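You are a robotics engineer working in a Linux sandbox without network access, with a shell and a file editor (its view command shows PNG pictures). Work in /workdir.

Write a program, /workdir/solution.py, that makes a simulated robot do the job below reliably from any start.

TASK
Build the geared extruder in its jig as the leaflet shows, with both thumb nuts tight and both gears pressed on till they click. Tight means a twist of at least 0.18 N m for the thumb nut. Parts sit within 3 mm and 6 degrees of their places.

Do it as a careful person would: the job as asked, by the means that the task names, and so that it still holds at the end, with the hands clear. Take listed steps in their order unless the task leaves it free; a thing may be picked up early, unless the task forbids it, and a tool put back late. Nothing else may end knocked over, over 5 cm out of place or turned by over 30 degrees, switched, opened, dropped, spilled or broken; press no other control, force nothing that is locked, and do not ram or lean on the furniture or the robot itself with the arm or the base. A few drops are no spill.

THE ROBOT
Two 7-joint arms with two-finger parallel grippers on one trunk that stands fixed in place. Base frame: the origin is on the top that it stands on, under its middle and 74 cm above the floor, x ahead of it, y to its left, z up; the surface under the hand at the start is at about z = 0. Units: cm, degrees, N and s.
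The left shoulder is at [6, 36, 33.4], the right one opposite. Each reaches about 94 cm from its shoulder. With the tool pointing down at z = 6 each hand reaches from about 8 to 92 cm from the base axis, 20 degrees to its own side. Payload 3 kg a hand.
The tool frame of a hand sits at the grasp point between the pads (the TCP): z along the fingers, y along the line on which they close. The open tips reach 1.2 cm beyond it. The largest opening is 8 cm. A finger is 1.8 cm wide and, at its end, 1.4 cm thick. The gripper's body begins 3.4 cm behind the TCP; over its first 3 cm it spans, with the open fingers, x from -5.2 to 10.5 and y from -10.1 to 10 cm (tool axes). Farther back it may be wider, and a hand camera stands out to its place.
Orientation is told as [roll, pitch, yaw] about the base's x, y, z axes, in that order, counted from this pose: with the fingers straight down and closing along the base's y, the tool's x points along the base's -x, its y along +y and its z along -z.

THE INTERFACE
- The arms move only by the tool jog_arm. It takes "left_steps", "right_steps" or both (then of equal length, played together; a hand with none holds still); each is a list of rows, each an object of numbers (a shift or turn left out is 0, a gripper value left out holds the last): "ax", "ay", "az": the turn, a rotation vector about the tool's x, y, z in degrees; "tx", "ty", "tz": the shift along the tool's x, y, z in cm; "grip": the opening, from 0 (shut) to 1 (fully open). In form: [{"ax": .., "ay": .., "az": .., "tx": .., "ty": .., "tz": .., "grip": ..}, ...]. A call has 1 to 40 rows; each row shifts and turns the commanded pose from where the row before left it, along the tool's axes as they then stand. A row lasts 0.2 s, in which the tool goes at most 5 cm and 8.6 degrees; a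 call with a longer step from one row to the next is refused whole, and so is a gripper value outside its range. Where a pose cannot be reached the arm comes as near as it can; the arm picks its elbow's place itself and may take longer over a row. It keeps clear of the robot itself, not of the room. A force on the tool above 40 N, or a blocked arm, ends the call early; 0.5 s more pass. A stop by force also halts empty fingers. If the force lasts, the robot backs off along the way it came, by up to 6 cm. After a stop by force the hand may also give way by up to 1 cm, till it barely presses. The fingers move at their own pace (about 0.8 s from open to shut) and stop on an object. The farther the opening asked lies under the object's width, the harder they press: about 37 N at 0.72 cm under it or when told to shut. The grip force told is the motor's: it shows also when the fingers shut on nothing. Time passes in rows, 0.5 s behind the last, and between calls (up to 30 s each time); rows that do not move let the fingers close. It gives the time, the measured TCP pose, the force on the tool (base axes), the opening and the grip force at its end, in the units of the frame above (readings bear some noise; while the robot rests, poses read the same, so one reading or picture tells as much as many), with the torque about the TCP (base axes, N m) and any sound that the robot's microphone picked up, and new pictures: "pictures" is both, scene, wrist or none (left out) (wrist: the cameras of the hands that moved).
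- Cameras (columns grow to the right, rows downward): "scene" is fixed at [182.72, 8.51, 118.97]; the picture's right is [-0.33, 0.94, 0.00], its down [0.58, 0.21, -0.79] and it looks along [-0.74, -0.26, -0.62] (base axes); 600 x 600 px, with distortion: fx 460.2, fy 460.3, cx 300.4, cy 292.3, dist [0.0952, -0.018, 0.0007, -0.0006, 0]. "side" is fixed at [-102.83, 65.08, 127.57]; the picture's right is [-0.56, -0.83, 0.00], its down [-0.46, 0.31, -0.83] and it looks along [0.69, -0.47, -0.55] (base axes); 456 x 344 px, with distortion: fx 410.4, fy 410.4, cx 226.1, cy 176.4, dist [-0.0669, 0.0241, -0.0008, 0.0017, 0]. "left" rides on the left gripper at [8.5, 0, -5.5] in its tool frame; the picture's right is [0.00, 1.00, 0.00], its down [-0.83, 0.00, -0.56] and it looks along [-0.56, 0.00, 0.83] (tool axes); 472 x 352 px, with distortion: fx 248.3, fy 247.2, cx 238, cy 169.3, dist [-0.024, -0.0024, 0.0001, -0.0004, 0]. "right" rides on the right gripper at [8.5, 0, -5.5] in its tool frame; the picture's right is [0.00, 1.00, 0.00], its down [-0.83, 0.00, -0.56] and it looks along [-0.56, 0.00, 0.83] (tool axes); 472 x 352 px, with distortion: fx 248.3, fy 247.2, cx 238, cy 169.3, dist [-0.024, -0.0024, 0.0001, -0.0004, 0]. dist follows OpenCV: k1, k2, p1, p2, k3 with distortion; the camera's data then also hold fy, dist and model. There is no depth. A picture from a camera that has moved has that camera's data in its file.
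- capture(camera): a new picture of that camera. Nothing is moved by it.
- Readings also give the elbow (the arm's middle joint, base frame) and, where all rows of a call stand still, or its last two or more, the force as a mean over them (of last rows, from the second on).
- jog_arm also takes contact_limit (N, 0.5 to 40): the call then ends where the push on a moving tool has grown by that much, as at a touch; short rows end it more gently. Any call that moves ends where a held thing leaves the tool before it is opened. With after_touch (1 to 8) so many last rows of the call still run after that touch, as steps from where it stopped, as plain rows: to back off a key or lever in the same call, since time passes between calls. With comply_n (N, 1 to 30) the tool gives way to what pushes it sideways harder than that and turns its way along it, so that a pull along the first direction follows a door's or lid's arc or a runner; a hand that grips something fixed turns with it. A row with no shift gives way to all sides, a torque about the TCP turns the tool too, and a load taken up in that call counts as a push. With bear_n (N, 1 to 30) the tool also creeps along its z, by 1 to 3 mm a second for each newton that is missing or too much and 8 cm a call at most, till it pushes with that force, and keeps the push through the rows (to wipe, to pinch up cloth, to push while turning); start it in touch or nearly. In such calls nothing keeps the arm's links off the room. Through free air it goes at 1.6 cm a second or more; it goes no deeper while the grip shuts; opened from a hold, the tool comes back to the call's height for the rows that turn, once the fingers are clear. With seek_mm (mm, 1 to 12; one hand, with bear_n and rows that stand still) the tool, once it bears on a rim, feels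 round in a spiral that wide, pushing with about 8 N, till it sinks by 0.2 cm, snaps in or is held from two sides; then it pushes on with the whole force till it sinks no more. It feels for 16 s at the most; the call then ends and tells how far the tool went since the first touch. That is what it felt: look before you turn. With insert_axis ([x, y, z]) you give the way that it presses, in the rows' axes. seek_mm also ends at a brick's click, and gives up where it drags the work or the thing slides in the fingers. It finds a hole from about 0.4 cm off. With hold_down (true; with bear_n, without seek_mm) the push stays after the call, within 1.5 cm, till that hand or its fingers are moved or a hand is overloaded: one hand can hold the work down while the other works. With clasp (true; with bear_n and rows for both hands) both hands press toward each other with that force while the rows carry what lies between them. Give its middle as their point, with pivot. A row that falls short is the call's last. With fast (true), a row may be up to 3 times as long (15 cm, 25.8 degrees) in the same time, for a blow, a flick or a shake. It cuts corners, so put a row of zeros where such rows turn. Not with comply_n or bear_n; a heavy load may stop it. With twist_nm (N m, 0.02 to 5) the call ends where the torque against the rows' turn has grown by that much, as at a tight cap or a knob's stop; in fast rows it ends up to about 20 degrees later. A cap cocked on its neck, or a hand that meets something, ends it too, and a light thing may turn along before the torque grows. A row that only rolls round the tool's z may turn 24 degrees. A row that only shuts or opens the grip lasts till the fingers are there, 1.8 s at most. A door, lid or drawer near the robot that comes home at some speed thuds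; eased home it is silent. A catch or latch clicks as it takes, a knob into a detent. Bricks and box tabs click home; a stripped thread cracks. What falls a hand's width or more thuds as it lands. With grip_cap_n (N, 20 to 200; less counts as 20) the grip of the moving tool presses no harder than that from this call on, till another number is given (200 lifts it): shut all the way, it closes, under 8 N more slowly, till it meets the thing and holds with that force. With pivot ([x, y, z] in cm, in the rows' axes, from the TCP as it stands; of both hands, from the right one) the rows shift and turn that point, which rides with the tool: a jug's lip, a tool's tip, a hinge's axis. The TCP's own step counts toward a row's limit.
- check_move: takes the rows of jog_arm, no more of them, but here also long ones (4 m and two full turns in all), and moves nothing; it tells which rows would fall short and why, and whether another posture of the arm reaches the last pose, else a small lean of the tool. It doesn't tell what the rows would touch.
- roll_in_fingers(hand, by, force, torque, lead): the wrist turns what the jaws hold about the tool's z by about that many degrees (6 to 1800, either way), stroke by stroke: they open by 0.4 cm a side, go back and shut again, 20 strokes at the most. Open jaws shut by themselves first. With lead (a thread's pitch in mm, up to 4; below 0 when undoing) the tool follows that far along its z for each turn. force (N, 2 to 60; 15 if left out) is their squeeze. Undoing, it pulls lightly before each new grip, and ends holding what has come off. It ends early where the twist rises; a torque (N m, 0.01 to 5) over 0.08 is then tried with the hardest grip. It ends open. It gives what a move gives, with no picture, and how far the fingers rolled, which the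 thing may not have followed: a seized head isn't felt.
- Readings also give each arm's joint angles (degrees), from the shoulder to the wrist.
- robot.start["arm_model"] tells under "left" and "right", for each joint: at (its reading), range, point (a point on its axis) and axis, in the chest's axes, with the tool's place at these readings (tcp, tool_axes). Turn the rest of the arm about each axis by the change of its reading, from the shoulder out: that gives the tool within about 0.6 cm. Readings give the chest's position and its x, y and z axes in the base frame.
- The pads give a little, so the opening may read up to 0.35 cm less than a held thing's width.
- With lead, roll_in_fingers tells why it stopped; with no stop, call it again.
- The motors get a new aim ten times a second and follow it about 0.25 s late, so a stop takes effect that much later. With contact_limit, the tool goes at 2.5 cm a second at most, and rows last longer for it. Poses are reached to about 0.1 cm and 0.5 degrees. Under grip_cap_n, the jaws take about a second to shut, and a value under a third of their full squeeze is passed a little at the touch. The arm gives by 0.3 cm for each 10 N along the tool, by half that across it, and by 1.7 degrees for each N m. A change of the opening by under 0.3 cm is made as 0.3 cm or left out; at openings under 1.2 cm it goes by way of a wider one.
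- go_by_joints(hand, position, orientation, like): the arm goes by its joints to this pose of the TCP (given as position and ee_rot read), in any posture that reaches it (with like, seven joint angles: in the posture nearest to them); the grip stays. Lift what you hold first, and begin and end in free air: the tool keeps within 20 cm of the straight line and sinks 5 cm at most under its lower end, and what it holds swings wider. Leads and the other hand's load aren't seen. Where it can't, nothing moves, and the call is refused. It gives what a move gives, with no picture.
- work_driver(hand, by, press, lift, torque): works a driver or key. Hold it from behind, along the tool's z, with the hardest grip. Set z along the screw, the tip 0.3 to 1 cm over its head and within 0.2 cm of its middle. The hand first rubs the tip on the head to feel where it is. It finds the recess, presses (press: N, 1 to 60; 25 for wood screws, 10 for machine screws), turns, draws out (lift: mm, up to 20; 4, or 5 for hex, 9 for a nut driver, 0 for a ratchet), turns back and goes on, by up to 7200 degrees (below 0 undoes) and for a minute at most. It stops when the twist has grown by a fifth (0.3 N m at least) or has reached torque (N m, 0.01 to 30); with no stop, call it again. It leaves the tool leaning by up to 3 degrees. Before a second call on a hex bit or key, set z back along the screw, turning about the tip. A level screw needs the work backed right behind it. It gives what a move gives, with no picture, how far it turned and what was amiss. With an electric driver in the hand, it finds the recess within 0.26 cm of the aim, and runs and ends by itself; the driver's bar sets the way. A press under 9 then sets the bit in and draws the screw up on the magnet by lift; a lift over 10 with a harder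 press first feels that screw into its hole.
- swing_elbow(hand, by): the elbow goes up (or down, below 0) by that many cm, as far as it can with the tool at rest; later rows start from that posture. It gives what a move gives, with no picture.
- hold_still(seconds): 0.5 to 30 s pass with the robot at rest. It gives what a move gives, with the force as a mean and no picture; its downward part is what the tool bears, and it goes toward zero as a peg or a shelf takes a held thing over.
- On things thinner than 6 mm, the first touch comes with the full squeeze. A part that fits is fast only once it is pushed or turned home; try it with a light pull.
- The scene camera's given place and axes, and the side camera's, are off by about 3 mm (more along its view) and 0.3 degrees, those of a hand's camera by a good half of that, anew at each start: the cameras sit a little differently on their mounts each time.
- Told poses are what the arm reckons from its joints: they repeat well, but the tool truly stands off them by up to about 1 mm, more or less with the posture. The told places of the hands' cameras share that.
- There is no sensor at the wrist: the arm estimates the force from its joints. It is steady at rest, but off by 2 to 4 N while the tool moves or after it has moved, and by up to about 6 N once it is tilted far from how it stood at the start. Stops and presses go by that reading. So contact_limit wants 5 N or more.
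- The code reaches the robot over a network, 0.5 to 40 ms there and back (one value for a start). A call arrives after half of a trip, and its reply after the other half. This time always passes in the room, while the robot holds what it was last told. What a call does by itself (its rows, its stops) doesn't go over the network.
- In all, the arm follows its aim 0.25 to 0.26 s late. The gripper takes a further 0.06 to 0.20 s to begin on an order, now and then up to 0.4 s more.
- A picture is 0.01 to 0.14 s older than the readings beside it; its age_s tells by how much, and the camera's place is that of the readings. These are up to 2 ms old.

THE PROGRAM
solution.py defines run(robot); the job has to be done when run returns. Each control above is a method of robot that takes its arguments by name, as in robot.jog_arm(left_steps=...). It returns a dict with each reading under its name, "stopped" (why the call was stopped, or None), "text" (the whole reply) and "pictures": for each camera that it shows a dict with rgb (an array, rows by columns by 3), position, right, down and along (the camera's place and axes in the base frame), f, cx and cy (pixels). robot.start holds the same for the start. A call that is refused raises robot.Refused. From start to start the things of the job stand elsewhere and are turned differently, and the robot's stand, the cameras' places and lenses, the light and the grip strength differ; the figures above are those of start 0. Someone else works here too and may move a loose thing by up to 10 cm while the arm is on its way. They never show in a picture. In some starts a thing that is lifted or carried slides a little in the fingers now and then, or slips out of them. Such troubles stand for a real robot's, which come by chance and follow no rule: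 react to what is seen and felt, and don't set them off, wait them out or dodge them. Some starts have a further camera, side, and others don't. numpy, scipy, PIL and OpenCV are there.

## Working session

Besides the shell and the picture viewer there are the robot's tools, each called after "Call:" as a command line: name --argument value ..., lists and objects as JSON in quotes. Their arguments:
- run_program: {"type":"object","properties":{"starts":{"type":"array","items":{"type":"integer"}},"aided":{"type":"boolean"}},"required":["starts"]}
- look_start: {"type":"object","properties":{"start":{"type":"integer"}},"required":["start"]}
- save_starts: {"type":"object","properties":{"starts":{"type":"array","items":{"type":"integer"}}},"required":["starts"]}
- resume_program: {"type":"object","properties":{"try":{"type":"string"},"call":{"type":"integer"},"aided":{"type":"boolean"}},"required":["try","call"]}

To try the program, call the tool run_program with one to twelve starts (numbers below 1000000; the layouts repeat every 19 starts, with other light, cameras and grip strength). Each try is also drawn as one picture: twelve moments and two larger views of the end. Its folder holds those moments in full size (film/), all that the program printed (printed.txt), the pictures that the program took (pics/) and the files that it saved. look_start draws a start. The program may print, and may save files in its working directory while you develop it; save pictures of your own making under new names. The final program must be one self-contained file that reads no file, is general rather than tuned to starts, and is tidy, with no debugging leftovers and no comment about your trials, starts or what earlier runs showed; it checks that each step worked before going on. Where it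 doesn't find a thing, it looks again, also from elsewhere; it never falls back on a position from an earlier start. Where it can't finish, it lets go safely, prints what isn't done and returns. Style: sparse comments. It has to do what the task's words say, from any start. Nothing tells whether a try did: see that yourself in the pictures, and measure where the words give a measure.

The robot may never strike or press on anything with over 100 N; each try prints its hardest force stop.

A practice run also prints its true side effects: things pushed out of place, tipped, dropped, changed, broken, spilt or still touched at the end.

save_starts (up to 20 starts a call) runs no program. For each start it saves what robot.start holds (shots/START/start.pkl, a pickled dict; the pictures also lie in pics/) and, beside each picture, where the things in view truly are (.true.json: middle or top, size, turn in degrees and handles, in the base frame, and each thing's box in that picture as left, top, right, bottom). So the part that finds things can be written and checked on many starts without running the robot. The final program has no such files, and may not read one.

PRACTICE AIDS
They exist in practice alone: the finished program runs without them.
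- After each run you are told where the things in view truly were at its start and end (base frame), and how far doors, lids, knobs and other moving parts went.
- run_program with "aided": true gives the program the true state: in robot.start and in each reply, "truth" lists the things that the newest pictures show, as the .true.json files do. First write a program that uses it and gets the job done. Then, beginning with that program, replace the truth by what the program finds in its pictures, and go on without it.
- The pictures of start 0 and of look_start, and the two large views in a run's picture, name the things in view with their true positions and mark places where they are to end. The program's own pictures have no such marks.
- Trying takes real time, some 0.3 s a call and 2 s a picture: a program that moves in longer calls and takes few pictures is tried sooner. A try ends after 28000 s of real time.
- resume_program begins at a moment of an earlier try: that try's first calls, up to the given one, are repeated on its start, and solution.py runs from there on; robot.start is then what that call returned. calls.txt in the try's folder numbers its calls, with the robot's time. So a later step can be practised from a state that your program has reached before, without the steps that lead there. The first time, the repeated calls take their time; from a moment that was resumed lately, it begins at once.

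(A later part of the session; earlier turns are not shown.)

```bash
cd /workdir; for s in 0 1; do echo S$s; grep -E "seek|TOUCH|STOP|inserted|MISFIT|STEP" runs/010_start$s/log.txt | sed -E "s/ F \[.*//; s/\{'bear_n': 10 //; s/ since the first touch//" | cut -c1-110 | head -27; done; echo; grep -B6 -m1 Traceback runs/010_start2/log.txt | cut -c1-200;  grep -h "load" runs/010_start{0,6}/log.txt | sed 's/| true.*err/err/'
```

```text
S0
[21 40] === STEP 0 motor real 81
[38 107] TOUCH p [50.91 5.98 4.7]
[38 107] inserted None at [0.01 0.01 -0.02] yaw -0.1 tilt 0.1
[45 118] MISFIT [0.06 -0.01 0.28]
[45 118] === STEP 1 bearing real 181
[61 162] TOUCH p [46.4 5.99 4.94]
[62 168] 'seek_mm': 3} SANK {'': [-0.1 -0.13 -0.19]} p [46.31 5.87 4.71]
[62 168] inserted None at [-0.07 -0.09 0.07] yaw -0.1 tilt 0.4
[69 180] MISFIT [0.09 0.06 0.]
[69 180] === STEP 2 drive shaft real 274
[91 224] TOUCH p [46.43 5.81 7.08]
[91 224] inserted None at [0.04 0. 0.09] yaw -0.0 tilt 0.4
[98 235] MISFIT [0.06 0.09 0.]
[98 235] === STEP 3 idler arm real 342
[124 307] TOUCH p [48.84 -4.62 2.31]
[143 344] TOUCH p [43.97 3.51 5.95]
[144 350] 'seek_mm': 3} SANK {'': [-0.02 0.1 -1.51]} p [43.98 3.61 4.41]
[144 350] inserted None at [0.03 0.2 -0.1] yaw 0.2 tilt 1.7
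[151 362] MISFIT [0.05 -0.01 1.02]
[151 362] === STEP 4 bearing real 505
[173 410] TOUCH p [44.27 6.05 6.14]
[174 418] 'seek_mm': 3} SANK {'': [0.09 -0.17 -0.35]} p [44.37 5.89 5.73]
[175 435] 'seek_mm': 4} {'': [-0.4 0.21 0.0]} p [43.99 6.12 5.71]
[179 445] TOUCH p [44.21 6.16 6.86]
[183 455] TOUCH p [44.27 6.14 6.88]
    keep(b); log('=== STEP', len(b.built), step.kind.name, 'real %.0f' % (time.time() - D['t0'])); return orig
    keep(b); r = orig(b, step, *a); log('inserted', r, 'at', brief(inv(b.seat_of(step)) @ b.arm.T @ b.arm.held
S1
[21 41] === STEP 0 motor real 80
[41 102] TOUCH p [50.83 6.01 4.72]
[42 119] 'seek_mm': 3} {'': [0.02 -0.14 0.0]} p [50.88 5.89 4.67]
[42 119] inserted None at [0.02 -0.13 0.1] yaw 0.4 tilt 0.3
[49 130] MISFIT [0.11 0.01 0.19]
[49 130] === STEP 1 bearing real 236
[67 174] TOUCH p [46.31 5.96 4.91]
[68 182] 'seek_mm': 3} SANK {'': [-0.08 -0.01 -0.17]} p [46.22 5.95 4.74]
[68 182] inserted None at [-0.07 0.02 0.11] yaw -0.2 tilt 0.3
[75 194] MISFIT [0.06 0.11 0.]
[79 208] {'contact_limit': 14} TOUCH p [46.38 5.92 5.05]
[85 219] MISFIT [0.05 0.08 0.]
[85 219] === STEP 2 drive shaft real 366
[105 259] TOUCH p [46.31 5.88 7.0]
[105 259] inserted None at [0.03 -0.03 0.1] yaw 0.4 tilt 0.2
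[112 271] MISFIT [0.06 0.11 0.]
[112 271] === STEP 3 idler arm real 426
[129 320] inserted None at [-0.01 -0.03 0.1] yaw 0.2 tilt 0.1
[136 332] MISFIT [0.03 0. 0.11]
[136 332] === STEP 4 bearing real 507
[168 399] TOUCH p [44.32 6.09 6.32]
[169 410] 'seek_mm': 3} SANK {'': [-0.22 0.15 -0.58]} p [44.13 6.27 5.75]
[170 427] 'seek_mm': 4} {'': [-0.29 0.0 -0.02]} p [43.82 6.25 5.74]
[174 435] TOUCH p [44.28 6.22 6.95]
[178 443] TOUCH p [44.3 6.25 6.9]
    keep(b); log('=== STEP', len(b.built), step.kind.name, 'real %.0f' % (time.time() - D['t0'])); return orig
    keep(b); r = orig(b, step, *a); log('inserted', r, 'at', brief(inv(b.seat_of(step)) @ b.arm.T @ b.arm.held

[25 65] examine motor 0.63 [60.59 -10.53 0.72] yaw 26.8 tilt 0.0 | true [60.6 -10.5 4.0] yaw -153.0 tilt 0 err [-0.01 -0.03 -0.07]
[25 65] plan 0.20 left gap 5.6 yaw -63 lean 0 direct
[27 71] track motor 0.70 moved [0.01 -0.07 0.] 0.0
[29 76] settle [1 0 1 3]
[30 79] settle
[32 83] STOP:d): the held thing left the tool; the commanded pose is now the measured one p [60.57 -10.66 7.14] F [1.7 0.3 0.8] Tz -0.11 gap 2.07
Traceback (most recent call last):
[34 87] load gap 4.19 score 0.61 change [-0.05 0. -0.] [0.01 0. -0.09] err [0.2 0.02 -0.01]
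[36 96] load gap 4.19 score 0.47 change [-0.02 0.01 0.] [0. 0.02 -0.08] err [0.24 -0.05 -0.01]
[57 146] load gap 2.23 score 0.75 change [-0.02 -0.01 -0.] [0. -0.03 0.] err [0.05 0.05 0.09]
[59 154] load gap 2.23 score 0.75 change [-0.01 -0. -0.] [0. -0.03 -0.] err [0.09 -0.07 0.04]
[84 208] load gap 0.78 score 0.72 change [0.04 0. 0.] [-0. -0. -0.] err [0.08 0.01 -0.02]
[86 214] load gap 0.78 score 0.68 change [0.01 -0.01 0.] [0. 0. -0.] err [0.14 -0.05 -0.02]
[121 294] load gap 1.30 score 0.64 change [-0.04 0.02 -0.] [0. 0.01 -0.08] err [0.17 0.05 -0.15]
[139 335] load gap 1.27 score 0.60 change [-0.08 -0.02 -0.16] [0. -4.44 0.17] err [0.06 0.27 0.1]
[141 340] load gap 1.27 score 0.63 change [0. -0. 0.] [0. -0. 0.03] err [-0. 0.26 0.1]
[166 393] load gap 2.20 score 0.71 change [-0.06 0.01 -0.] [-0. -0. -0.] err [-0.06 0.15 -0.03]
[168 401] load gap 2.20 score 0.68 change [-0.02 -0. -0.] [0. -0.02 0.] err [-0. 0.09 0.01]
[178 440] load gap 2.20 score 0.68 change [-0. 0. -0.] [0. -0.03 0.] err [0. 0.11 0.03]
[182 451] load gap 2.20 score 0.68 change [-0. 0. -0.] [0. -0.03 0.] err [0.05 0.15 0.02]
[35 85] load gap 4.21 score 0.67 change [-0.06 -0.01 -0.06] [0.04 0.49 -0.03] err [-0.01 -0.07 0.02]
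[37 91] load gap 4.21 score 0.57 change [0. -0. -0.] [0. 0.01 -0.03] err [0.08 0.03 0.04]
[61 147] load gap 2.24 score 0.79 change [0.01 0.01 0.] [0. -0.01 0.] err [0.04 0.06 0.13]
[63 155] load gap 2.21 score 0.74 change [-0. 0.01 -0.] [0. -0.01 0.] err [-0.06 0.01 0.05]
[101 240] load gap 0.78 score 0.73 change [-0.01 0.02 -0.] [0. 0.01 -0.] err [-0.02 -0.01 0.]
[103 246] load gap 0.78 score 0.66 change [-0. 0. -0.] [-0. 0.01 0.] err [0.04 0.01 -0.06]
[126 297] load gap 1.32 score 0.70 change [-0.05 0.05 -0.] [-0. 0.03 -0.06] err [0.04 -0.01 0.05]
[145 340] load gap 1.32 score 0.67 change [0. -0.02 -0.] [0. 0.04 -0.14] err [0.03 0.04 -0.02]
[147 351] load gap 1.32 score 0.69 change [-0.01 0. -0.] [-0. 0.03 -0.26] err [0.06 0.04 -0.02]
[180 420] load gap 2.24 score 0.76 change [0.03 -0.01 0.] [-0. -0. -0.] err [-0.03 -0.04 0.09]
[182 429] load gap 2.24 score 0.72 change [0. -0. -0.] [-0. -0. -0.] err [-0.11 0.04 0.1]
[192 458] load gap 2.24 score 0.77 change [0.05 -0. -0.02] [0. 3.81 -0.] err [-0.08 -0. 0.11]
[200 495] load gap 2.24 score 0.74 change [0.06 0. 0.02] [0. 4.46 -0.] err [-0.06 0.01 0.08]
```

```bash
cd /workdir && wc -l dev/*.py && cat dev/p1_geom.py dev/p2_kit.py
```

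```text
   64 dev/dbg.py
   11 dev/ed.py
   72 dev/fitshape.py
   58 dev/hooks.py
   37 dev/lib0.py
   10 dev/m.py
    8 dev/mk.py
    9 dev/mont.py
  196 dev/p1_geom.py
  218 dev/p2_kit.py
  302 dev/p3_vision.py
  166 dev/p4_world.py
  150 dev/p5_arm.py
   72 dev/p6_plan.py
  369 dev/p7_job.py
   12 dev/t1.py
   38 dev/t2.py
   31 dev/t3.py
   14 dev/t4.py
   28 dev/tv.py
   30 dev/util.py
 1895 total
"""Builds the geared extruder in its jig, guided by the two wrist cameras. Units: cm, degrees, N."""
from collections import namedtuple
from functools import lru_cache
from itertools import product

import cv2
import numpy as np
from scipy.spatial.transform import Rotation

EX, EY, EZ = np.eye(3)
DOWN = np.diag([-1.0, 1.0, -1.0])


# ---------------------------------------------------------------- poses

def rot(vector):
    return Rotation.from_rotvec(np.asarray(vector, float), degrees=True).as_matrix()


def rotvec(R):
    return Rotation.from_matrix(R[:3, :3]).as_rotvec(degrees=True)


def pose(p=(0, 0, 0), R=None, yaw=0.0):
    T = np.eye(4)
    T[:3, :3] = rot(EZ * yaw) if R is None else R
    T[:3, 3] = p
    return T


def inv(T):
    return pose(-T[:3, :3].T @ T[:3, 3], T[:3, :3].T)


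def apply(T, points):
    return np.asarray(points, float) @ T[:3, :3].T + T[:3, 3]


def apply_each(poses, points):
    return points @ poses[:, :3, :3].transpose(0, 2, 1) + poses[:, None, :3, 3]


def shifted(T, shift):
    return pose(T[:3, 3] + shift, T[:3, :3])


def norm(v):
    return np.linalg.norm(v, axis=-1)


def unit(v):
    return v / np.maximum(norm(v)[..., None], 1e-9)


def wrap(angle, period=360.0):
    return (angle + period / 2) % period - period / 2


def yaw_of(T):
    return np.degrees(np.arctan2(T[1, 0] - T[0, 1], T[0, 0] + T[1, 1]))


def angle_between(a, b):
    return np.degrees(np.arctan2(norm(np.cross(a, b)), np.dot(a, b)))


def swing(a, b):
    """The shortest rotation that takes direction a to direction b."""
    return rot(unit(np.cross(a, b) + 1e-8 * EX) * angle_between(a, b))


def best_of(scored):
    return max(scored, key=lambda item: item[0], default=(0.0, None))


def blend(A, B, s):
    return pose(A[:3, 3] + s * (B[:3, 3] - A[:3, 3]), A[:3, :3] @ rot(s * rotvec(inv(A) @ B)))


# ---------------------------------------------------------------- shapes

def circle(radius, n, x=0.0, y=0.0, phase=0.0):
    a = np.radians(phase) + np.arange(n) * 2 * np.pi / n
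    return np.c_[x + radius * np.cos(a), y + radius * np.sin(a)]


def rectangle(x0, x1, y0, y1):
    return np.array([[x0, y0], [x1, y0], [x1, y1], [x0, y1]], float)


def level(outline, z):
    return np.c_[outline, np.full(len(outline), z)]


class Shape:
    """A union of convex solids, with the edges by which a camera sees it."""

    def __init__(self, spacing=0.15):
        self.spacing = spacing
        self.solids, self.tinted, self.barrels, self.starts = [], [], [], []
        self.points = self.tangents = self.normals = self.corners = self.wire = np.zeros((0, 3))
        self.offsets = np.zeros(0)

    def _edge(self, points, tangents):
        self.points = np.r_[self.points, points]
        self.tangents = np.r_[self.tangents, np.broadcast_to(unit(tangents), points.shape)]

    def _run(self, a, b):
        n = max(1, int(norm(b - a) / self.spacing + 0.37))
        return a + (b - a) * ((np.arange(n) + 0.8) / (n + 0.6))[:, None]

    def line(self, a, b):
        a, b = np.asarray(a, float), np.asarray(b, float)
        self._edge(self._run(a, b), b - a)

    def loop(self, corners):
        for a, b in zip(corners, np.roll(corners, -1, 0)):
            self.line(a, b)

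    def ring(self, radius, z, x=0.0, y=0.0, at=np.eye(4)):
        n = max(8, int(2 * np.pi * radius / self.spacing + 0.37))
        points = apply(at, level(circle(radius, n, x, y), z))
        self._edge(points, np.roll(points, -1, 0) - np.roll(points, 1, 0))

    def prism(self, outline, z0, z1, at=np.eye(4), edges="tbs", tint=False):
        """Edges: t(op), b(ottom), s(ides). A tinted solid has the colour that marks the part."""
        low, high = apply(at, level(outline, z0)), apply(at, level(outline, z1))
        up = at[:3, 2]
        normals = np.r_[unit(np.cross(np.roll(low, -1, 0) - low, up)), [up, -up]]
        offsets = np.sum(normals * np.r_[low, high[:1], low[:1]], 1)
        self.solids.append((normals, offsets, np.r_[low, high]))
        self.tinted.append(tint)
        self.starts.append(len(self.normals))
        self.normals, self.offsets = np.r_[self.normals, normals], np.r_[self.offsets, offsets]
        self.corners = np.r_[self.corners, low, high]
        ends = zip(np.r_[high, high], np.r_[np.roll(high, 1, 0), low])
        self.wire = np.concatenate([self.wire] + [np.linspace(a, b, 2 + int(norm(b - a) / 0.4)) for a, b in ends])
        self.wire = self.wire[np.unique(np.round(self.wire / 0.15), axis=0, return_index=True)[1]]
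        if "t" in edges:
            self.loop(high)
        if "b" in edges:
            self.loop(low)
        if "s" in edges:
            for a, b in zip(low, high):
                self.line(a, b)

    def box(self, x0, x1, y0, y1, z0, z1, **options):
        self.prism(rectangle(x0, x1, y0, y1), z0, z1, **options)

    def cylinder(self, radius, z0, z1, x=0.0, y=0.0, at=np.eye(4), edges="tbs", tint=False):
        self.prism(circle(radius, 12 if radius < 0.7 else 24, x, y), z0, z1, at, "", tint)
        if "t" in edges:
            self.ring(radius, z1, x, y, at)
        if "b" in edges:
            self.ring(radius, z0, x, y, at)
        if "s" in edges:
            self.barrels.append((self._run(*apply(at, [[x, y, z0], [x, y, z1]])), at[:3, 2], radius))

    def edges_from(self, eye):
        points, tangents = [self.points], [self.tangents]
        for core, axis, radius in self.barrels:
            out = eye - core[0]
            out = out - axis * (out @ axis)
            c = min(radius / max(norm(out), 1e-6), 1.0)
            for side in (1, -1):
                points.append(core + radius * (c * unit(out) + side * np.sqrt(1 - c * c) * np.cross(axis, unit(out))))
                tangents.append(np.broadcast_to(axis, core.shape))
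        return np.concatenate(points), np.concatenate(tangents)

    def hides(self, points, eye, grow=-0.015):
        room = self.offsets + grow - points @ self.normals.T
        rate = (eye - points) @ self.normals.T
        t = room / np.where(np.abs(rate) < 1e-9, 1e-9, rate)
        enter = np.maximum.reduceat(np.where(rate <= -1e-9, t, 0), self.starts, 1)
        leave = np.minimum.reduceat(np.where(rate > -1e-9, t, 1), self.starts, 1)
        return (enter.clip(0) < leave.clip(None, 1)).any(1)

    def cast(self, eye, rays, solid=None):
        """How far along each ray each solid (or the given one) is met; infinite where it is missed."""
        normals, offsets, starts = (self.normals, self.offsets, self.starts) if solid is None else (*solid[:2], [0])
        rate = rays @ normals.T
        t = (offsets - normals @ eye) / np.where(np.abs(rate) < 1e-9, 1e-9, rate)
        enter = np.maximum.reduceat(np.where(rate <= -1e-9, t, 0), starts, -1)
        leave = np.minimum.reduceat(np.where(rate > -1e-9, t, np.inf), starts, -1)
        return np.where((enter < leave) & (enter > 0), enter, np.inf)

    def distance(self, points):
        """About how far each point is outside the shape; below zero inside it."""
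        return np.maximum.reduceat(points @ self.normals.T - self.offsets, self.starts, -1).min(-1)

    def middle(self):
        return (self.corners.min(0) + self.corners.max(0)) / 2

    def radius(self):
        return norm(self.corners - self.middle()).max()


# ---------------------------------------------------------------- the kit
# The kit's axes: origin under the frame's middle, x toward the motor's end, y toward FRONT.

BOARD = 0.8
DECK, POST_TOP, STUD_TOP, COVER_TOP = 2.2, 4.4, 5.65, 5.0
MOTOR_X, SHAFT_X, STUDS_X = 3.19, -1.31, (-6.52, 6.61)
PIVOT, SOCKET, IDLER_PIN = (-3.71, -2.1), (-1.81, 2.25), (0.35, 2.1)
ALONG_X, ALONG_Y = pose(R=rot(EY * 90)), pose(R=rot(EX * -90))


def frame_shape():
    s = Shape(0.2)
    s.box(-7.77, 0.97, -2.96, 2.96, 0, DECK, edges="")
    s.box(5.41, 7.77, -2.96, 2.96, 0, DECK, edges="")
    for y in (-2.96, 2.21):
        s.box(0.9, 5.5, y, y + 0.75, 0, DECK, edges="")
    s.box(0.9, 5.5, -2.3, 2.3, 0, 0.5, edges="")
    s.loop(level(rectangle(-7.77, 7.77, -2.96, 2.96), DECK))
    s.loop(level(rectangle(0.97, 5.41, -2.21, 2.21), DECK))
    s.cylinder(1.495, DECK, 2.6, SHAFT_X, edges="t")
    s.ring(1.235, 2.6, SHAFT_X)
    x, y = SOCKET
    s.box(x - 0.93, x + 0.93, y - 0.73, y + 0.73, DECK, 2.71, edges="t")
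    s.loop(level(rectangle(x - 0.77, x + 0.77, y - 0.57, y + 0.57), 2.71))
    for x in STUDS_X:
        s.cylinder(0.795, DECK, POST_TOP, x)
        s.cylinder(0.3, POST_TOP, STUD_TOP, x, edges="s")
    s.cylinder(0.3, DECK, 3.4, *PIVOT, edges="ts")
    s.box(-7.27, -6.88, 1.2, 2.82, DECK, 3.24, edges="ts")
    for y in (1.24, 2.77):
        s.box(-6.88, -5.06, y - 0.08, y + 0.08, DECK, 2.61, edges="t")
    return s


def board_shape():
    s = Shape(0.5)
    s.box(-34, 34, -24.5, 9.5, -BOARD, 0, edges="t")
    for x0, x1, y0, y1 in ((13.9, 19.1, -1.6, 3.6), (21.4, 23.6, -17.9, -16.1)):
        for wall in ((x0, x1, y0, y0 + 0.3), (x0, x1, y1 - 0.3, y1), (x0, x0 + 0.3, y0, y1), (x1 - 0.3, x1, y0, y1)):
            s.box(*wall, 0, 0.45, edges="t")
    s.box(21.2, 22.8, 0.3, 1.7, 0, 0.9, edges="t")
    for y in (3.2, -2.6):
        s.box(26.2, 29.6, y - 0.35, y + 0.35, 0, 0.8, edges="t")
    for x in (-4.4, 4.4):
        s.box(x - 0.4, x + 0.4, -17.8, -12.2, 0, 1.0, edges="t")
    for x in (-8.45, 6.1):
        for y in (-3.65, 1.6):
            s.box(x, x + 2.35, y, y + 2.05, 0, 0.7, edges="")
    s.cylinder(0.89, 0, 0.9, 16.5, -9)
    for x in (22.5, 28):
        s.cylinder(0.6, 0, 0.8, x, -9)
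        s.cylinder(0.3, 0.8, 1.4, x, -9)
    for x, y in ((-23.5, 2), (-16.5, 2), (-16.5, -6), (-24, -14)):
        s.cylinder(0.28, 0, 0.6, x, y)
    return s


def leaflet_shape():
    """Origin at the middle of its lower edge; it leans back toward -y."""
    s = Shape(0.6)
    s.box(-21, 21, -29.7, 0, -0.4, 0, at=pose(R=rot(EX * -62)), edges="t")
    return s


def finger_shape(gap):
    """The fingers, in the tool's axes."""
    s = Shape()
    for turn in spins(2):
        at = turn @ pose(EY * gap / 2, np.c_[EY, EZ, EX])
        s.box(0, 1.5, -0.55, 1.2, -0.9, 0.9, at=at, edges="")
        s.prism(np.array([[0.8, -3.4], [2.7, -3.4], [2.7, -2], [1.5, -0.2], [0.5, -0.5]]), -1.05, 1.05, at, "")
    return s


def motor_shape():
    s = Shape()
    a, c = 1.99, 1.86
    outline = np.array([[a, -c], [a, c], [c, a], [-c, a], [-a, c], [-a, -c], [-c, -a], [c, -a]])
    s.prism(outline, 0.06, 0.95, edges="b")
    s.prism(outline, 0.95, 3.05, tint=True)
    s.prism(outline, 3.05, 3.76, edges="t")
    s.cylinder(1.08, 3.76, 4.04, edges="t")
    s.cylinder(0.245, 4.04, 6.35, edges="ts")
    for x, y in rectangle(-1.55, 1.55, -1.55, 1.55):
        s.ring(0.13, 3.87, x, y)
    return s


def bearing_shape():
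    s = Shape(0.12)
    s.cylinder(1.19, 0, 0.8)
    s.cylinder(0.98, -0.004, 0.804, edges="", tint=True)
    s.cylinder(0.6, -0.008, 0.808, edges="")
    for z in (0, 0.8):
        for radius in (0.98, 0.6, 0.39):
            s.ring(radius, z)
    return s


def shaft_shape():
    s = Shape(0.1)
    s.cylinder(0.385, 0, 0.9, edges="bs")
    s.cylinder(0.6, 0.9, 1.9, tint=True)
    s.cylinder(0.385, 1.9, 4.8, edges="ts")
    return s


def idler_shape():
    s = Shape(0.12)
    s.box(-0.7, 0.7, -0.69, 6.4, 0, 0.8, tint=True)
    s.box(-0.7, 0.58, 5.3, 6.38, 0.8, 1.99, edges="ts", tint=True)
    s.cylinder(0.372, 0.8, 1.7, *IDLER_PIN)
    for z in (0, 0.8):
        s.ring(0.325, z)
    return s


def guide_shape():
    s = Shape(0.1)
    s.box(-0.7, 0.7, -0.5, 0.5, 0, 2.0, tint=True)
    fitting = shifted(ALONG_Y, (-0.25, 0, 1.24))
    s.cylinder(0.44, 0.5, 1.15, at=fitting, edges="s")
    s.cylinder(0.32, 1.15, 1.53, at=fitting, edges="ts")
    return s


def spring_shape():
    s = Shape(0.1)
    s.cylinder(0.6, -1.1, 1.1, at=ALONG_X, tint=True)
    return s


def cover_shape():
    s = Shape(0.2)
    s.box(-7.8, 7.8, -2.2, 2.2, 0, 0.6)
    for x, radius in ((STUDS_X[0], 0.37), (STUDS_X[1], 0.37), (SHAFT_X, 0.47), (MOTOR_X, 1.2)):
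        s.ring(radius, 0.6, x)
    return s


def nut_shape():
    s = Shape(0.12)
    s.cylinder(0.7, 0, 0.5, edges="bs", tint=True)
    s.cylinder(1.3, 0.5, 1.5, tint=True)
    for z in (0, 1.5):
        s.ring(0.32, z)
    return s


def gear_shape(teeth, root, tip, hub, bore):
    s = Shape(0.13)
    s.cylinder(root, 0, 1.0, edges="", tint=True)
    s.cylinder(hub, 1.0, 2.1, edges="ts", tint=True)
    for z in (0, 2.1):
        s.ring(bore, z)
    tooth = np.array([[root - 0.03, -0.19], [tip, -0.05], [tip, 0.05], [root - 0.03, 0.19]])
    for i in range(teeth):
        at = pose(yaw=360 * i / teeth)
        s.prism(tooth, 0, 1.0, at, edges="", tint=True)
        top = apply(at, level(tooth, 1.0))
        s.line(top[0], top[1])
        s.line(top[2], top[3])
    return s


def spins(n, axis=EZ):
    return [pose(R=rot(axis * 360 * i / n)) for i in range(n)]


class Kind:
    """A kind of part. A grip is (middle, closing axis, width, half sizes of the gripped faces, cost)."""

    def __init__(self, name, shape, colour, period=360, yaws=24, alike=None, grips=(), fallen=()):
        self.name, self.shape, self.colour, self.grips = name, shape, colour, grips
        self.sure = 0.3 if any(shape.tinted) else 0.2
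        self.period, self.alike = period, alike or spins(1)
        self.upright = [rot(EZ * period * i / yaws) for i in range(yaws)]
        self.rests = [np.eye(3)] + [rot(turn) for turn in fallen]
        self.fallen = [S[:3, :3] @ rest for rest in self.rests[1:] for S in spins(24)]


ON_SIDE, OVER = EY * 90, EY * 180
FRAME = Kind("frame", frame_shape(), "grey", yaws=72)
KIT_BOARD = Kind("board", board_shape(), None)
LEAFLET = Kind("leaflet", leaflet_shape(), None)
MOTOR = Kind("motor", motor_shape(), "black", 90, 9, spins(4),
             [((0, 0, 2.8), EY, 4.2, (0.9, 0, 0.95), 0)], [ON_SIDE])
BEARING = Kind("bearing", bearing_shape(), "red", 0, 1,
               [S @ F for S in spins(24) for F in (pose(), pose(EZ * 0.8, rot(OVER)))],
               [((0, 0, 0.4), EY, 2.4, (0, 0, 0.4), 0)], [ON_SIDE])
SHAFT = Kind("drive shaft", shaft_shape(), "yellow", 0, 1, spins(24),
             [((0, 0, 3.6), EY, 0.77, (0, 0, 0.9), 0)], [ON_SIDE])
IDLER = Kind("idler arm", idler_shape(), "red", 360, 36, None,
             [((0, 0, 0.4), EX, 1.4, (0, 0.7, 0.4), 0), ((0, 2.6, 0.4), EX, 1.4, (0, 0.9, 0.4), 0.3),
              ((-0.06, 5.85, 1.4), EY, 1.1, (0.6, 0, 0.6), 1.5)], [ON_SIDE, -ON_SIDE, OVER])
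GUIDE = Kind("filament guide", guide_shape(), "green", 360, 24, None,
             [((0, 0, 1.4), EX, 1.4, (0, 0.5, 0.6), 0), ((-0.25, 0.55, 1.25), EY, 2.1, (0.3, 0, 0.3), 1.0)],
             [ON_SIDE, -ON_SIDE, EX * 90, OVER])
SPRING = Kind("spring", spring_shape(), "coil", 180, 18, [S @ F for S in spins(24, EX) for F in spins(2)],
              [((0, 0, 0), EX, 2.2, (0, 0.45, 0.45), 0), ((0, 0, 0), EY, 1.2, (0.9, 0, 0), 0)], [ON_SIDE])
COVER = Kind("cover plate", cover_shape(), "grey", 360, 72, None, [((0.6, 0, 0.3), EY, 4.4, (0.9, 0, 0.3), 0)])
NUT = Kind("thumb nut", nut_shape(), "black", 0, 1, spins(24),
           [((0, 0, 1.0), EY, 2.6, (0, 0, 0.5), 0)], [ON_SIDE, OVER])
PINION = Kind("small gear", gear_shape(11, 0.88, 1.28, 0.75, 0.26), "yellow", 360 / 11, 4, spins(22),
              [((0, 0, 1.55), EY, 1.5, (0, 0, 0.55), 0)], [ON_SIDE, OVER])
WHEEL = Kind("large gear", gear_shape(34, 3.17, 3.58, 1.2, 0.395), "orange", 360 / 34, 4, spins(34),
             [((0, 0, 1.55), EY, 2.4, (0, 0, 0.55), 0)], [OVER])


class Body:
    def __init__(self, kind, T, shape=None):
        self.kind, self.shape, self.T = kind, shape or kind.shape, T
        self.seat = None  # its pose in the kit's axes, once it is built in

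    def middle(self):
        return apply(self.T, self.shape.middle())
```

```bash
cd /workdir && cat dev/p3_vision.py
```

```text
# ---------------------------------------------------------------- vision

WOOD = np.array([190.0, 150.0, 97.0], np.float32)
BINS = 8


def ramp(x, zero, one):
    return np.clip((x - zero) / (one - zero), 0, 1)


def wood_colour(rgb):
    image = cv2.blur(rgb, (3, 3)).astype(np.float32)
    r, g, b = image.transpose(2, 0, 1)
    wood = (r > 1.08 * g) & (r < 1.7 * g) & (b < 0.85 * g) & (b > 0.4 * g) & (r > 1.5 * b) & (g > 0.7 * np.median(g))
    return np.median(image[wood], 0) if wood.mean() > 0.03 else None


def camera_of(picture):
    u, _, vt = np.linalg.svd(np.c_[picture["right"], picture["down"], picture["along"]])
    return pose(picture["position"], u @ vt)


class View:
    """A wrist picture, white-balanced on the board's wood."""

    def __init__(self, picture, tool, gap, mount, wood):
        self.T = tool @ mount
        self.tool, self.fingers = tool, Body(None, tool, finger_shape(gap))
        self.focal = np.array([picture["f"], picture.get("fy", picture["f"])])
        self.centre = np.array([picture["cx"], picture["cy"]]) - 0.5
        self.lens = np.asarray(picture.get("dist", np.zeros(5)), float)
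        self.image = cv2.GaussianBlur(picture["rgb"].astype(np.float32) * (WOOD / wood), (0, 0), 0.65)
        self.size = np.array(self.image.shape[1::-1])
        gx, gy = (cv2.Scharr(self.image, -1, *d) / 16 for d in ((1, 0), (0, 1)))
        self.noise = float(np.median(norm(gx)))
        slopes = np.array([norm(gx * x + gy * y) for x, y in circle(1, 2 * BINS)[:BINS].tolist()])
        excess = (slopes - np.roll(slopes, BINS // 2, 0) - self.noise).clip(0)
        self.edges = excess / (excess + 10)

    def _distort(self, xy):
        k1, k2, p1, p2, k3 = self.lens
        x, y = xy[..., 0], xy[..., 1]
        r = x * x + y * y
        g = 1 + r * (k1 + r * (k2 + r * k3))
        return np.stack([x * g + 2 * p1 * x * y + p2 * (r + 2 * x * x), y * g + p1 * (r + 2 * y * y) + 2 * p2 * x * y], -1)

    def project(self, points):
        c = (points - self.T[:3, 3]) @ self.T[:3, :3]
        return self._distort((c[..., :2] / c[..., 2:].clip(0.5)).clip(-1.8, 1.8)) * self.focal + self.centre

    def depth(self, points):
        return (points - self.T[:3, 3]) @ self.T[:3, 2]

    def rays(self, pixels):
        seen = xy = (pixels - self.centre) / self.focal
        for _ in range(3):
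            xy = xy + seen - self._distort(xy)
        return xy @ self.T[:3, :2].T + self.T[:3, 2]

    def on_level(self, pixel, z):
        ray = self.rays(pixel)
        return self.T[:3, 3] + ray * (z - self.T[2, 3]) / min(ray[2], -0.05)

    def shows(self, pixels, margin=4):
        return ((pixels >= margin) & (pixels < self.size - 1 - margin)).all(-1)

    def at(self, image, pixels):
        x, y = np.moveaxis(np.rint(pixels).astype(int).clip(0, self.size - 1), -1, 0)
        return image[y, x]

    def tint(self, colour):
        """How much each pixel has the colour, from 0 to 1."""
        r, g, b = self.image.transpose(2, 0, 1) + 4
        warm, blue = r / g, b / g
        if colour == "red":
            return ramp(warm, 1.35, 1.65) * ramp(blue, 0.6, 0.72)
        if colour == "orange":
            return ramp(warm, 1.45, 1.75) * ramp(blue, 0.9, 0.78)
        if colour == "green":
            return ramp(warm, 0.98, 0.82) * ramp(blue, 1.05, 0.9)
        if colour == "black":
            return ramp(r, 135, 100) * np.maximum(ramp(blue, 0.66, 0.78), ramp(r, 70, 50)) * ramp(blue, 1.5, 1.3)
        if colour == "grey":
            return ramp(blue, 0.69, 0.76) * ramp(warm, 1.23, 1.16)
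        yellow = ramp(blue, 0.58, 0.46) * ramp(warm, 0.9, 1.05) * ramp(warm, 1.95, 1.7)
        return cv2.morphologyEx(yellow, cv2.MORPH_CLOSE, disc(3)) if colour == "coil" else yellow

    def depth_map(self, bodies, box=None):
        """The depth at which the fingers or the bodies block each pixel."""
        box = np.array([[0, 0], self.size]) if box is None else box
        nearest = np.full(self.size[::-1], 1e3, np.float32)
        for body in [self.fingers, *bodies]:
            eye = apply(inv(body.T), self.T[:3, 3])
            for solid in body.shape.solids:
                corners = apply(body.T, solid[2])
                pixels = self.project(corners) if self.depth(corners).min() > 0.5 else box
                x0, y0 = np.maximum(pixels.min(0) - 3, box[0]).astype(int)
                x1, y1 = np.minimum(pixels.max(0) + 4, box[1]).astype(int)
                if x0 < x1 and y0 < y1:
                    rays = self.rays(np.stack(np.meshgrid(np.arange(x0, x1), np.arange(y0, y1)), -1))
                    hit = body.shape.cast(eye, rays @ body.T[:3, :3], solid)[..., 0]
                    nearest[y0:y1, x0:x1] = np.minimum(nearest[y0:y1, x0:x1], hit)
        return cv2.erode(nearest, disc(2))

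    def blobs(self, colour, z, least, most, known=()):
        """Where patches of the colour, of an area in this range, lie at height z."""
        mask = (self.tint(colour) > 0.5) & (cv2.erode(self.depth_map(known), disc(4)) > 999)
        _, _, stats, centres = cv2.connectedComponentsWithStats(mask.astype(np.uint8))
        found = []
        for count, centre in zip(stats[1:, 4], centres[1:]):
            if count >= 12 and self.shows(centre, 5):
                p = self.on_level(centre, z)
                if least < count * (self.depth(p) / self.focal[0]) ** 2 < most:
                    found.append(p)
        return found

    def nearest_edges(self, image, pixels, normals, reach):
        """The offset to the likeliest edge along each normal, and the trust in it."""
        steps = np.arange(-reach - 1, reach + 1.01, 0.5)
        profile = 0
        for side in (-1, 0, 1):
            grid = (pixels + side * normals[:, ::-1] * [1, -1])[:, None] + steps[:, None] * normals[:, None]
            profile = profile + np.atleast_3d(cv2.remap(image, grid.astype(np.float32), None, cv2.INTER_CUBIC)) / 3
        slope = norm(profile[:, 2:] - profile[:, :-2])
        steps, inner = steps[2:-2], slope[:, 1:-1]
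        peak = (inner >= slope[:, 2:]) & (inner > slope[:, :-2])
        best = (peak * inner / (inner + 30) * np.exp(-0.5 * (steps / (0.7 * reach)) ** 2)).argmax(1)
        rows = np.arange(len(best))
        before, top, after = (slope[rows, best + i] for i in range(3))
        offset = steps[best] + 0.25 * ((before - after) / np.minimum(before - 2 * top + after, -1e-6)).clip(-1, 1)
        return offset, peak[rows, best] * ramp(top, 1.5 * self.noise + 1, 1.5 * self.noise + 9)


def disc(radius):
    return cv2.getStructuringElement(cv2.MORPH_ELLIPSE, (2 * radius + 1,) * 2)


def lattice(reach, step):
    axes = [np.arange(-round(r / step), round(r / step) + 1) * step for r in reach]
    return np.stack(np.meshgrid(*axes), -1).reshape(-1, 3)


def thinned(array, most):
    return array[::len(array) // most + 1]


class Sight:
    """One kind of part near one place in one view, behind whatever else is known to be there."""

    def __init__(self, view, kind, place, others, slack=2.0):
        self.view, self.kind, self.shape = view, kind, kind.shape
        radius = 1.5 * (kind.shape.radius() + slack) * view.focal[0] / max(view.depth(place), 3)
        box = (view.project(place) + [[-radius], [radius]]).clip(0, view.size)
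        self.blocked = view.depth_map(others, box)
        self.tint = view.tint(kind.colour) if any(kind.shape.tinted) else None

    def _clear(self, pixels, depth):
        return self.view.shows(pixels) & (0.98 * depth < self.view.at(self.blocked, pixels))

    def edges(self, T, most=2000):
        """The edge points in sight, their pixels and their normals in the picture."""
        eye = apply(inv(T), self.view.T[:3, 3])
        points, tangents = (thinned(a, most) for a in self.shape.edges_from(eye))
        world = apply(T, points)
        pixels = self.view.project(world)
        along = self.view.project(apply(T, points + 0.01 * tangents)) - pixels
        normals = unit(along)[:, ::-1] * [1, -1]
        seen = self._clear(pixels, self.view.depth(world)) & ~self.shape.hides(points, eye)
        if self.kind.colour == "coil":
            rays = self.view.rays(np.stack([pixels + normals, pixels - normals])) @ T[:3, :3]
            seen &= np.isinf(self.shape.cast(eye, rays).min(-1)).any(0)
        return world[seen], pixels[seen], normals[seen]

    def _patches(self, T):
        """Pixels that should have the part's colour, and pixels round it that should not."""
        corners = self.view.project(apply(T, self.shape.corners))
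        step = max(1.0, np.sqrt(np.prod(np.ptp(corners, axis=0) + 1)) / 22)
        low, high = corners.min(0) - 2 * step, corners.max(0) + 3 * step
        pixels = np.stack(np.meshgrid(*(np.arange(a, b, step) for a, b in zip(low, high))), -1)
        hits = self.shape.cast(apply(inv(T), self.view.T[:3, 3]), self.view.rays(pixels) @ T[:3, :3])
        depth = hits.min(-1)
        solid = np.isfinite(depth)
        inside = solid & np.array(self.shape.tinted)[hits.argmin(-1)]
        around = (cv2.dilate(inside.astype(np.uint8), disc(2)) > 0) & ~inside
        clear = self._clear(pixels, np.where(solid, depth, self.view.depth(apply(T, self.shape.corners)).min()))
        return pixels[inside & clear], pixels[around & clear]

    def scores(self, T, shifts=np.zeros((1, 3))):
        """How well the picture bears out the pose under each shift (0 to 1), and the weight of that."""
        view = self.view
        _, pixels, normals = self.edges(T, 300)
        if len(pixels) < 12:
            return np.zeros(len(shifts)), 0.0
        middle = apply(T, self.shape.middle())
        moves = np.rint(view.project(middle + shifts) - view.project(middle))
        _, first, back = np.unique(moves @ [1, 4096], return_index=True, return_inverse=True)
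        moves = moves[first][:, None]
        bins = np.rint(np.arctan2(normals[:, 1], normals[:, 0]) * BINS / np.pi).astype(int) % BINS
        x, y = np.moveaxis(np.rint(pixels + moves).astype(int).clip(0, view.size - 1), -1, 0)
        score = view.edges[bins, y, x].mean(1)
        if self.tint is not None:
            inside, around = self._patches(T)
            if min(len(inside), len(around)) > 3:
                means = [view.at(self.tint, thinned(p, 120) + moves).mean(1) for p in (inside, around)]
                share = 0.45 * min(1.0, len(inside) / 60)
                score = (1 - share) * score + share * (means[0] - means[1])
        return score[back], len(pixels)


def match(sights, T, shifts=np.zeros((1, 3))):
    """The best of the shifted poses, with its score."""
    scores, weights = zip(*(s.scores(T, shifts) for s in sights))
    total = np.dot(weights, scores) / (sum(weights) + 5) - 0.002 * norm(shifts)
    return total.max(), shifted(T, shifts[total.argmax()])


def turned(shape, T, R):
    """The pose with the same middle and the orientation R."""
    return pose(apply(T, shape.middle()) - R @ shape.middle(), R)


def climb(sights, T, axes, free, turns=(16, 8, 4)):
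    """Improves a pose by turns about the axes and by shifts along the free directions."""
    shape = sights[0].shape
    for turn in turns:
        step = 0.04 + 0.008 * turn
        shifts = lattice([4 * step * (i < len(free)) for i in range(3)], step)[:, :len(free)] @ np.array(free)
        for _ in range(5):
            options = [np.eye(3)] + [rot(axis * turn * side) for axis in axes for side in (1, -1)]
            results = [match(sights, turned(shape, T, R @ T[:3, :3]), shifts) for R in options]
            best = int(np.argmax([r[0] - 0.003 * (i > 0) for i, r in enumerate(results)]))
            score, T = results[best]
            if best == 0:
                break
    return score, T


def edge_equations(sight, T, reach):
    """Offsets of the picture's edges from the model's, their weights and their change with a shift of each point."""
    view = sight.view
    world, pixels, normals = sight.edges(T)
    if len(world) < 8:
        return np.zeros((0, 3)), np.zeros(0), np.zeros(0), np.zeros((0, 3))
    image = cv2.GaussianBlur(sight.tint, (0, 0), 1) * 100 if sight.kind.colour == "coil" else view.image
    offset, trust = view.nearest_edges(image, pixels, normals, reach)
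    slope = np.stack([np.sum((view.project(world + 1e-3 * e) - pixels) * normals, 1) for e in np.eye(3)], 1) / 1e-3
    return world, offset, trust / (1 + (offset / (0.4 * reach)) ** 2) ** 2, slope


def refine(sights, T, prior=None, spread=(1, 1, 1, 10, 10, 10), axes=np.eye(3), reaches=(3, 3, 2, 2, 1.5, 1.5)):
    """Fits a pose to the edges, drawn to a prior with this spread along and about the axes.

    The arm's small errors are allowed for in all views but the last, which the result agrees with."""
    shape = sights[0].shape
    prior = T if prior is None else prior
    drift = np.zeros((len(sights), 3))
    stiffness = 1 / np.r_[spread, np.full(drift.size - 3, 0.03), np.full(3, 0.003)] ** 2
    for reach in reaches:
        middle = apply(T, shape.middle())
        away = np.r_[(middle - apply(prior, shape.middle())) @ axes, rotvec(T @ inv(prior)) @ axes, drift.ravel()]
        H, b = np.diag(stiffness), -stiffness * away
        for i, sight in enumerate(sights):
            world, offset, weight, slope = edge_equations(sight, shifted(T, drift[i]), reach)
            J = np.zeros((len(world), len(b)))
            J[:, :6] = np.c_[slope @ axes, np.radians(np.cross(world - middle, slope)) @ axes]
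            J[:, 6 + 3 * i:9 + 3 * i] = slope
            H += J.T @ (J * weight[:, None])
            b += J.T @ (weight * offset)
        step = np.linalg.solve(H, b)
        T = shifted(turned(shape, T, rot(axes @ step[3:6]) @ T[:3, :3]), axes @ step[:3])
        drift += step[6:].reshape(-1, 3)
    return T


def calibrate(views, T, mount):
    """Fits the camera's place on the hand together with the frame's pose, from views all round it."""
    sights = [Sight(view, FRAME, T[:3, 3], []) for view in views]
    stiffness = 1 / np.r_[[1, 1, 0.01, 0.01, 0.01, 5], [0.3] * 3, [0.3] * 3, [0.02] * 3 * len(views)] ** 2
    offsets = [match([sight], T, lattice((1.5, 1.5, 0), 0.06))[1][:3, 3] - T[:3, 3] for sight in sights]
    total = np.r_[np.zeros(12), np.ravel(offsets)]
    for reach in (4, 4, 3, 3, 2, 2, 1.5, 1.5):
        total[:6] = 0, 0, T[2, 3] - BOARD, *rotvec(swing(EZ, T[:3, 2]))
        H, b = np.diag(stiffness), -stiffness * total
        for i, sight in enumerate(sights):
            camera = sight.view.T = sight.view.tool @ mount
            own = slice(12 + 3 * i, 15 + 3 * i)
            world, offset, weight, slope = edge_equations(sight, shifted(T, total[own]), reach)
            J = np.zeros((len(world), len(b)))
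            J[:, :6] = np.c_[slope, np.radians(np.cross(world - T[:3, 3], slope))]
            J[:, 6:9] = -slope @ camera[:3, :3]
            J[:, 9:12] = -np.radians(np.cross(world - camera[:3, 3], slope)) @ camera[:3, :3]
            J[:, own] = slope
            H += J.T @ (J * weight[:, None])
            b += J.T @ (weight * offset)
        step = np.linalg.solve(H, b)
        total += step
        T = pose(T[:3, 3] + step[:3], rot(step[3:6]) @ T[:3, :3])
        mount = mount @ pose(step[6:9], rot(step[9:12]))
    return T, mount
```

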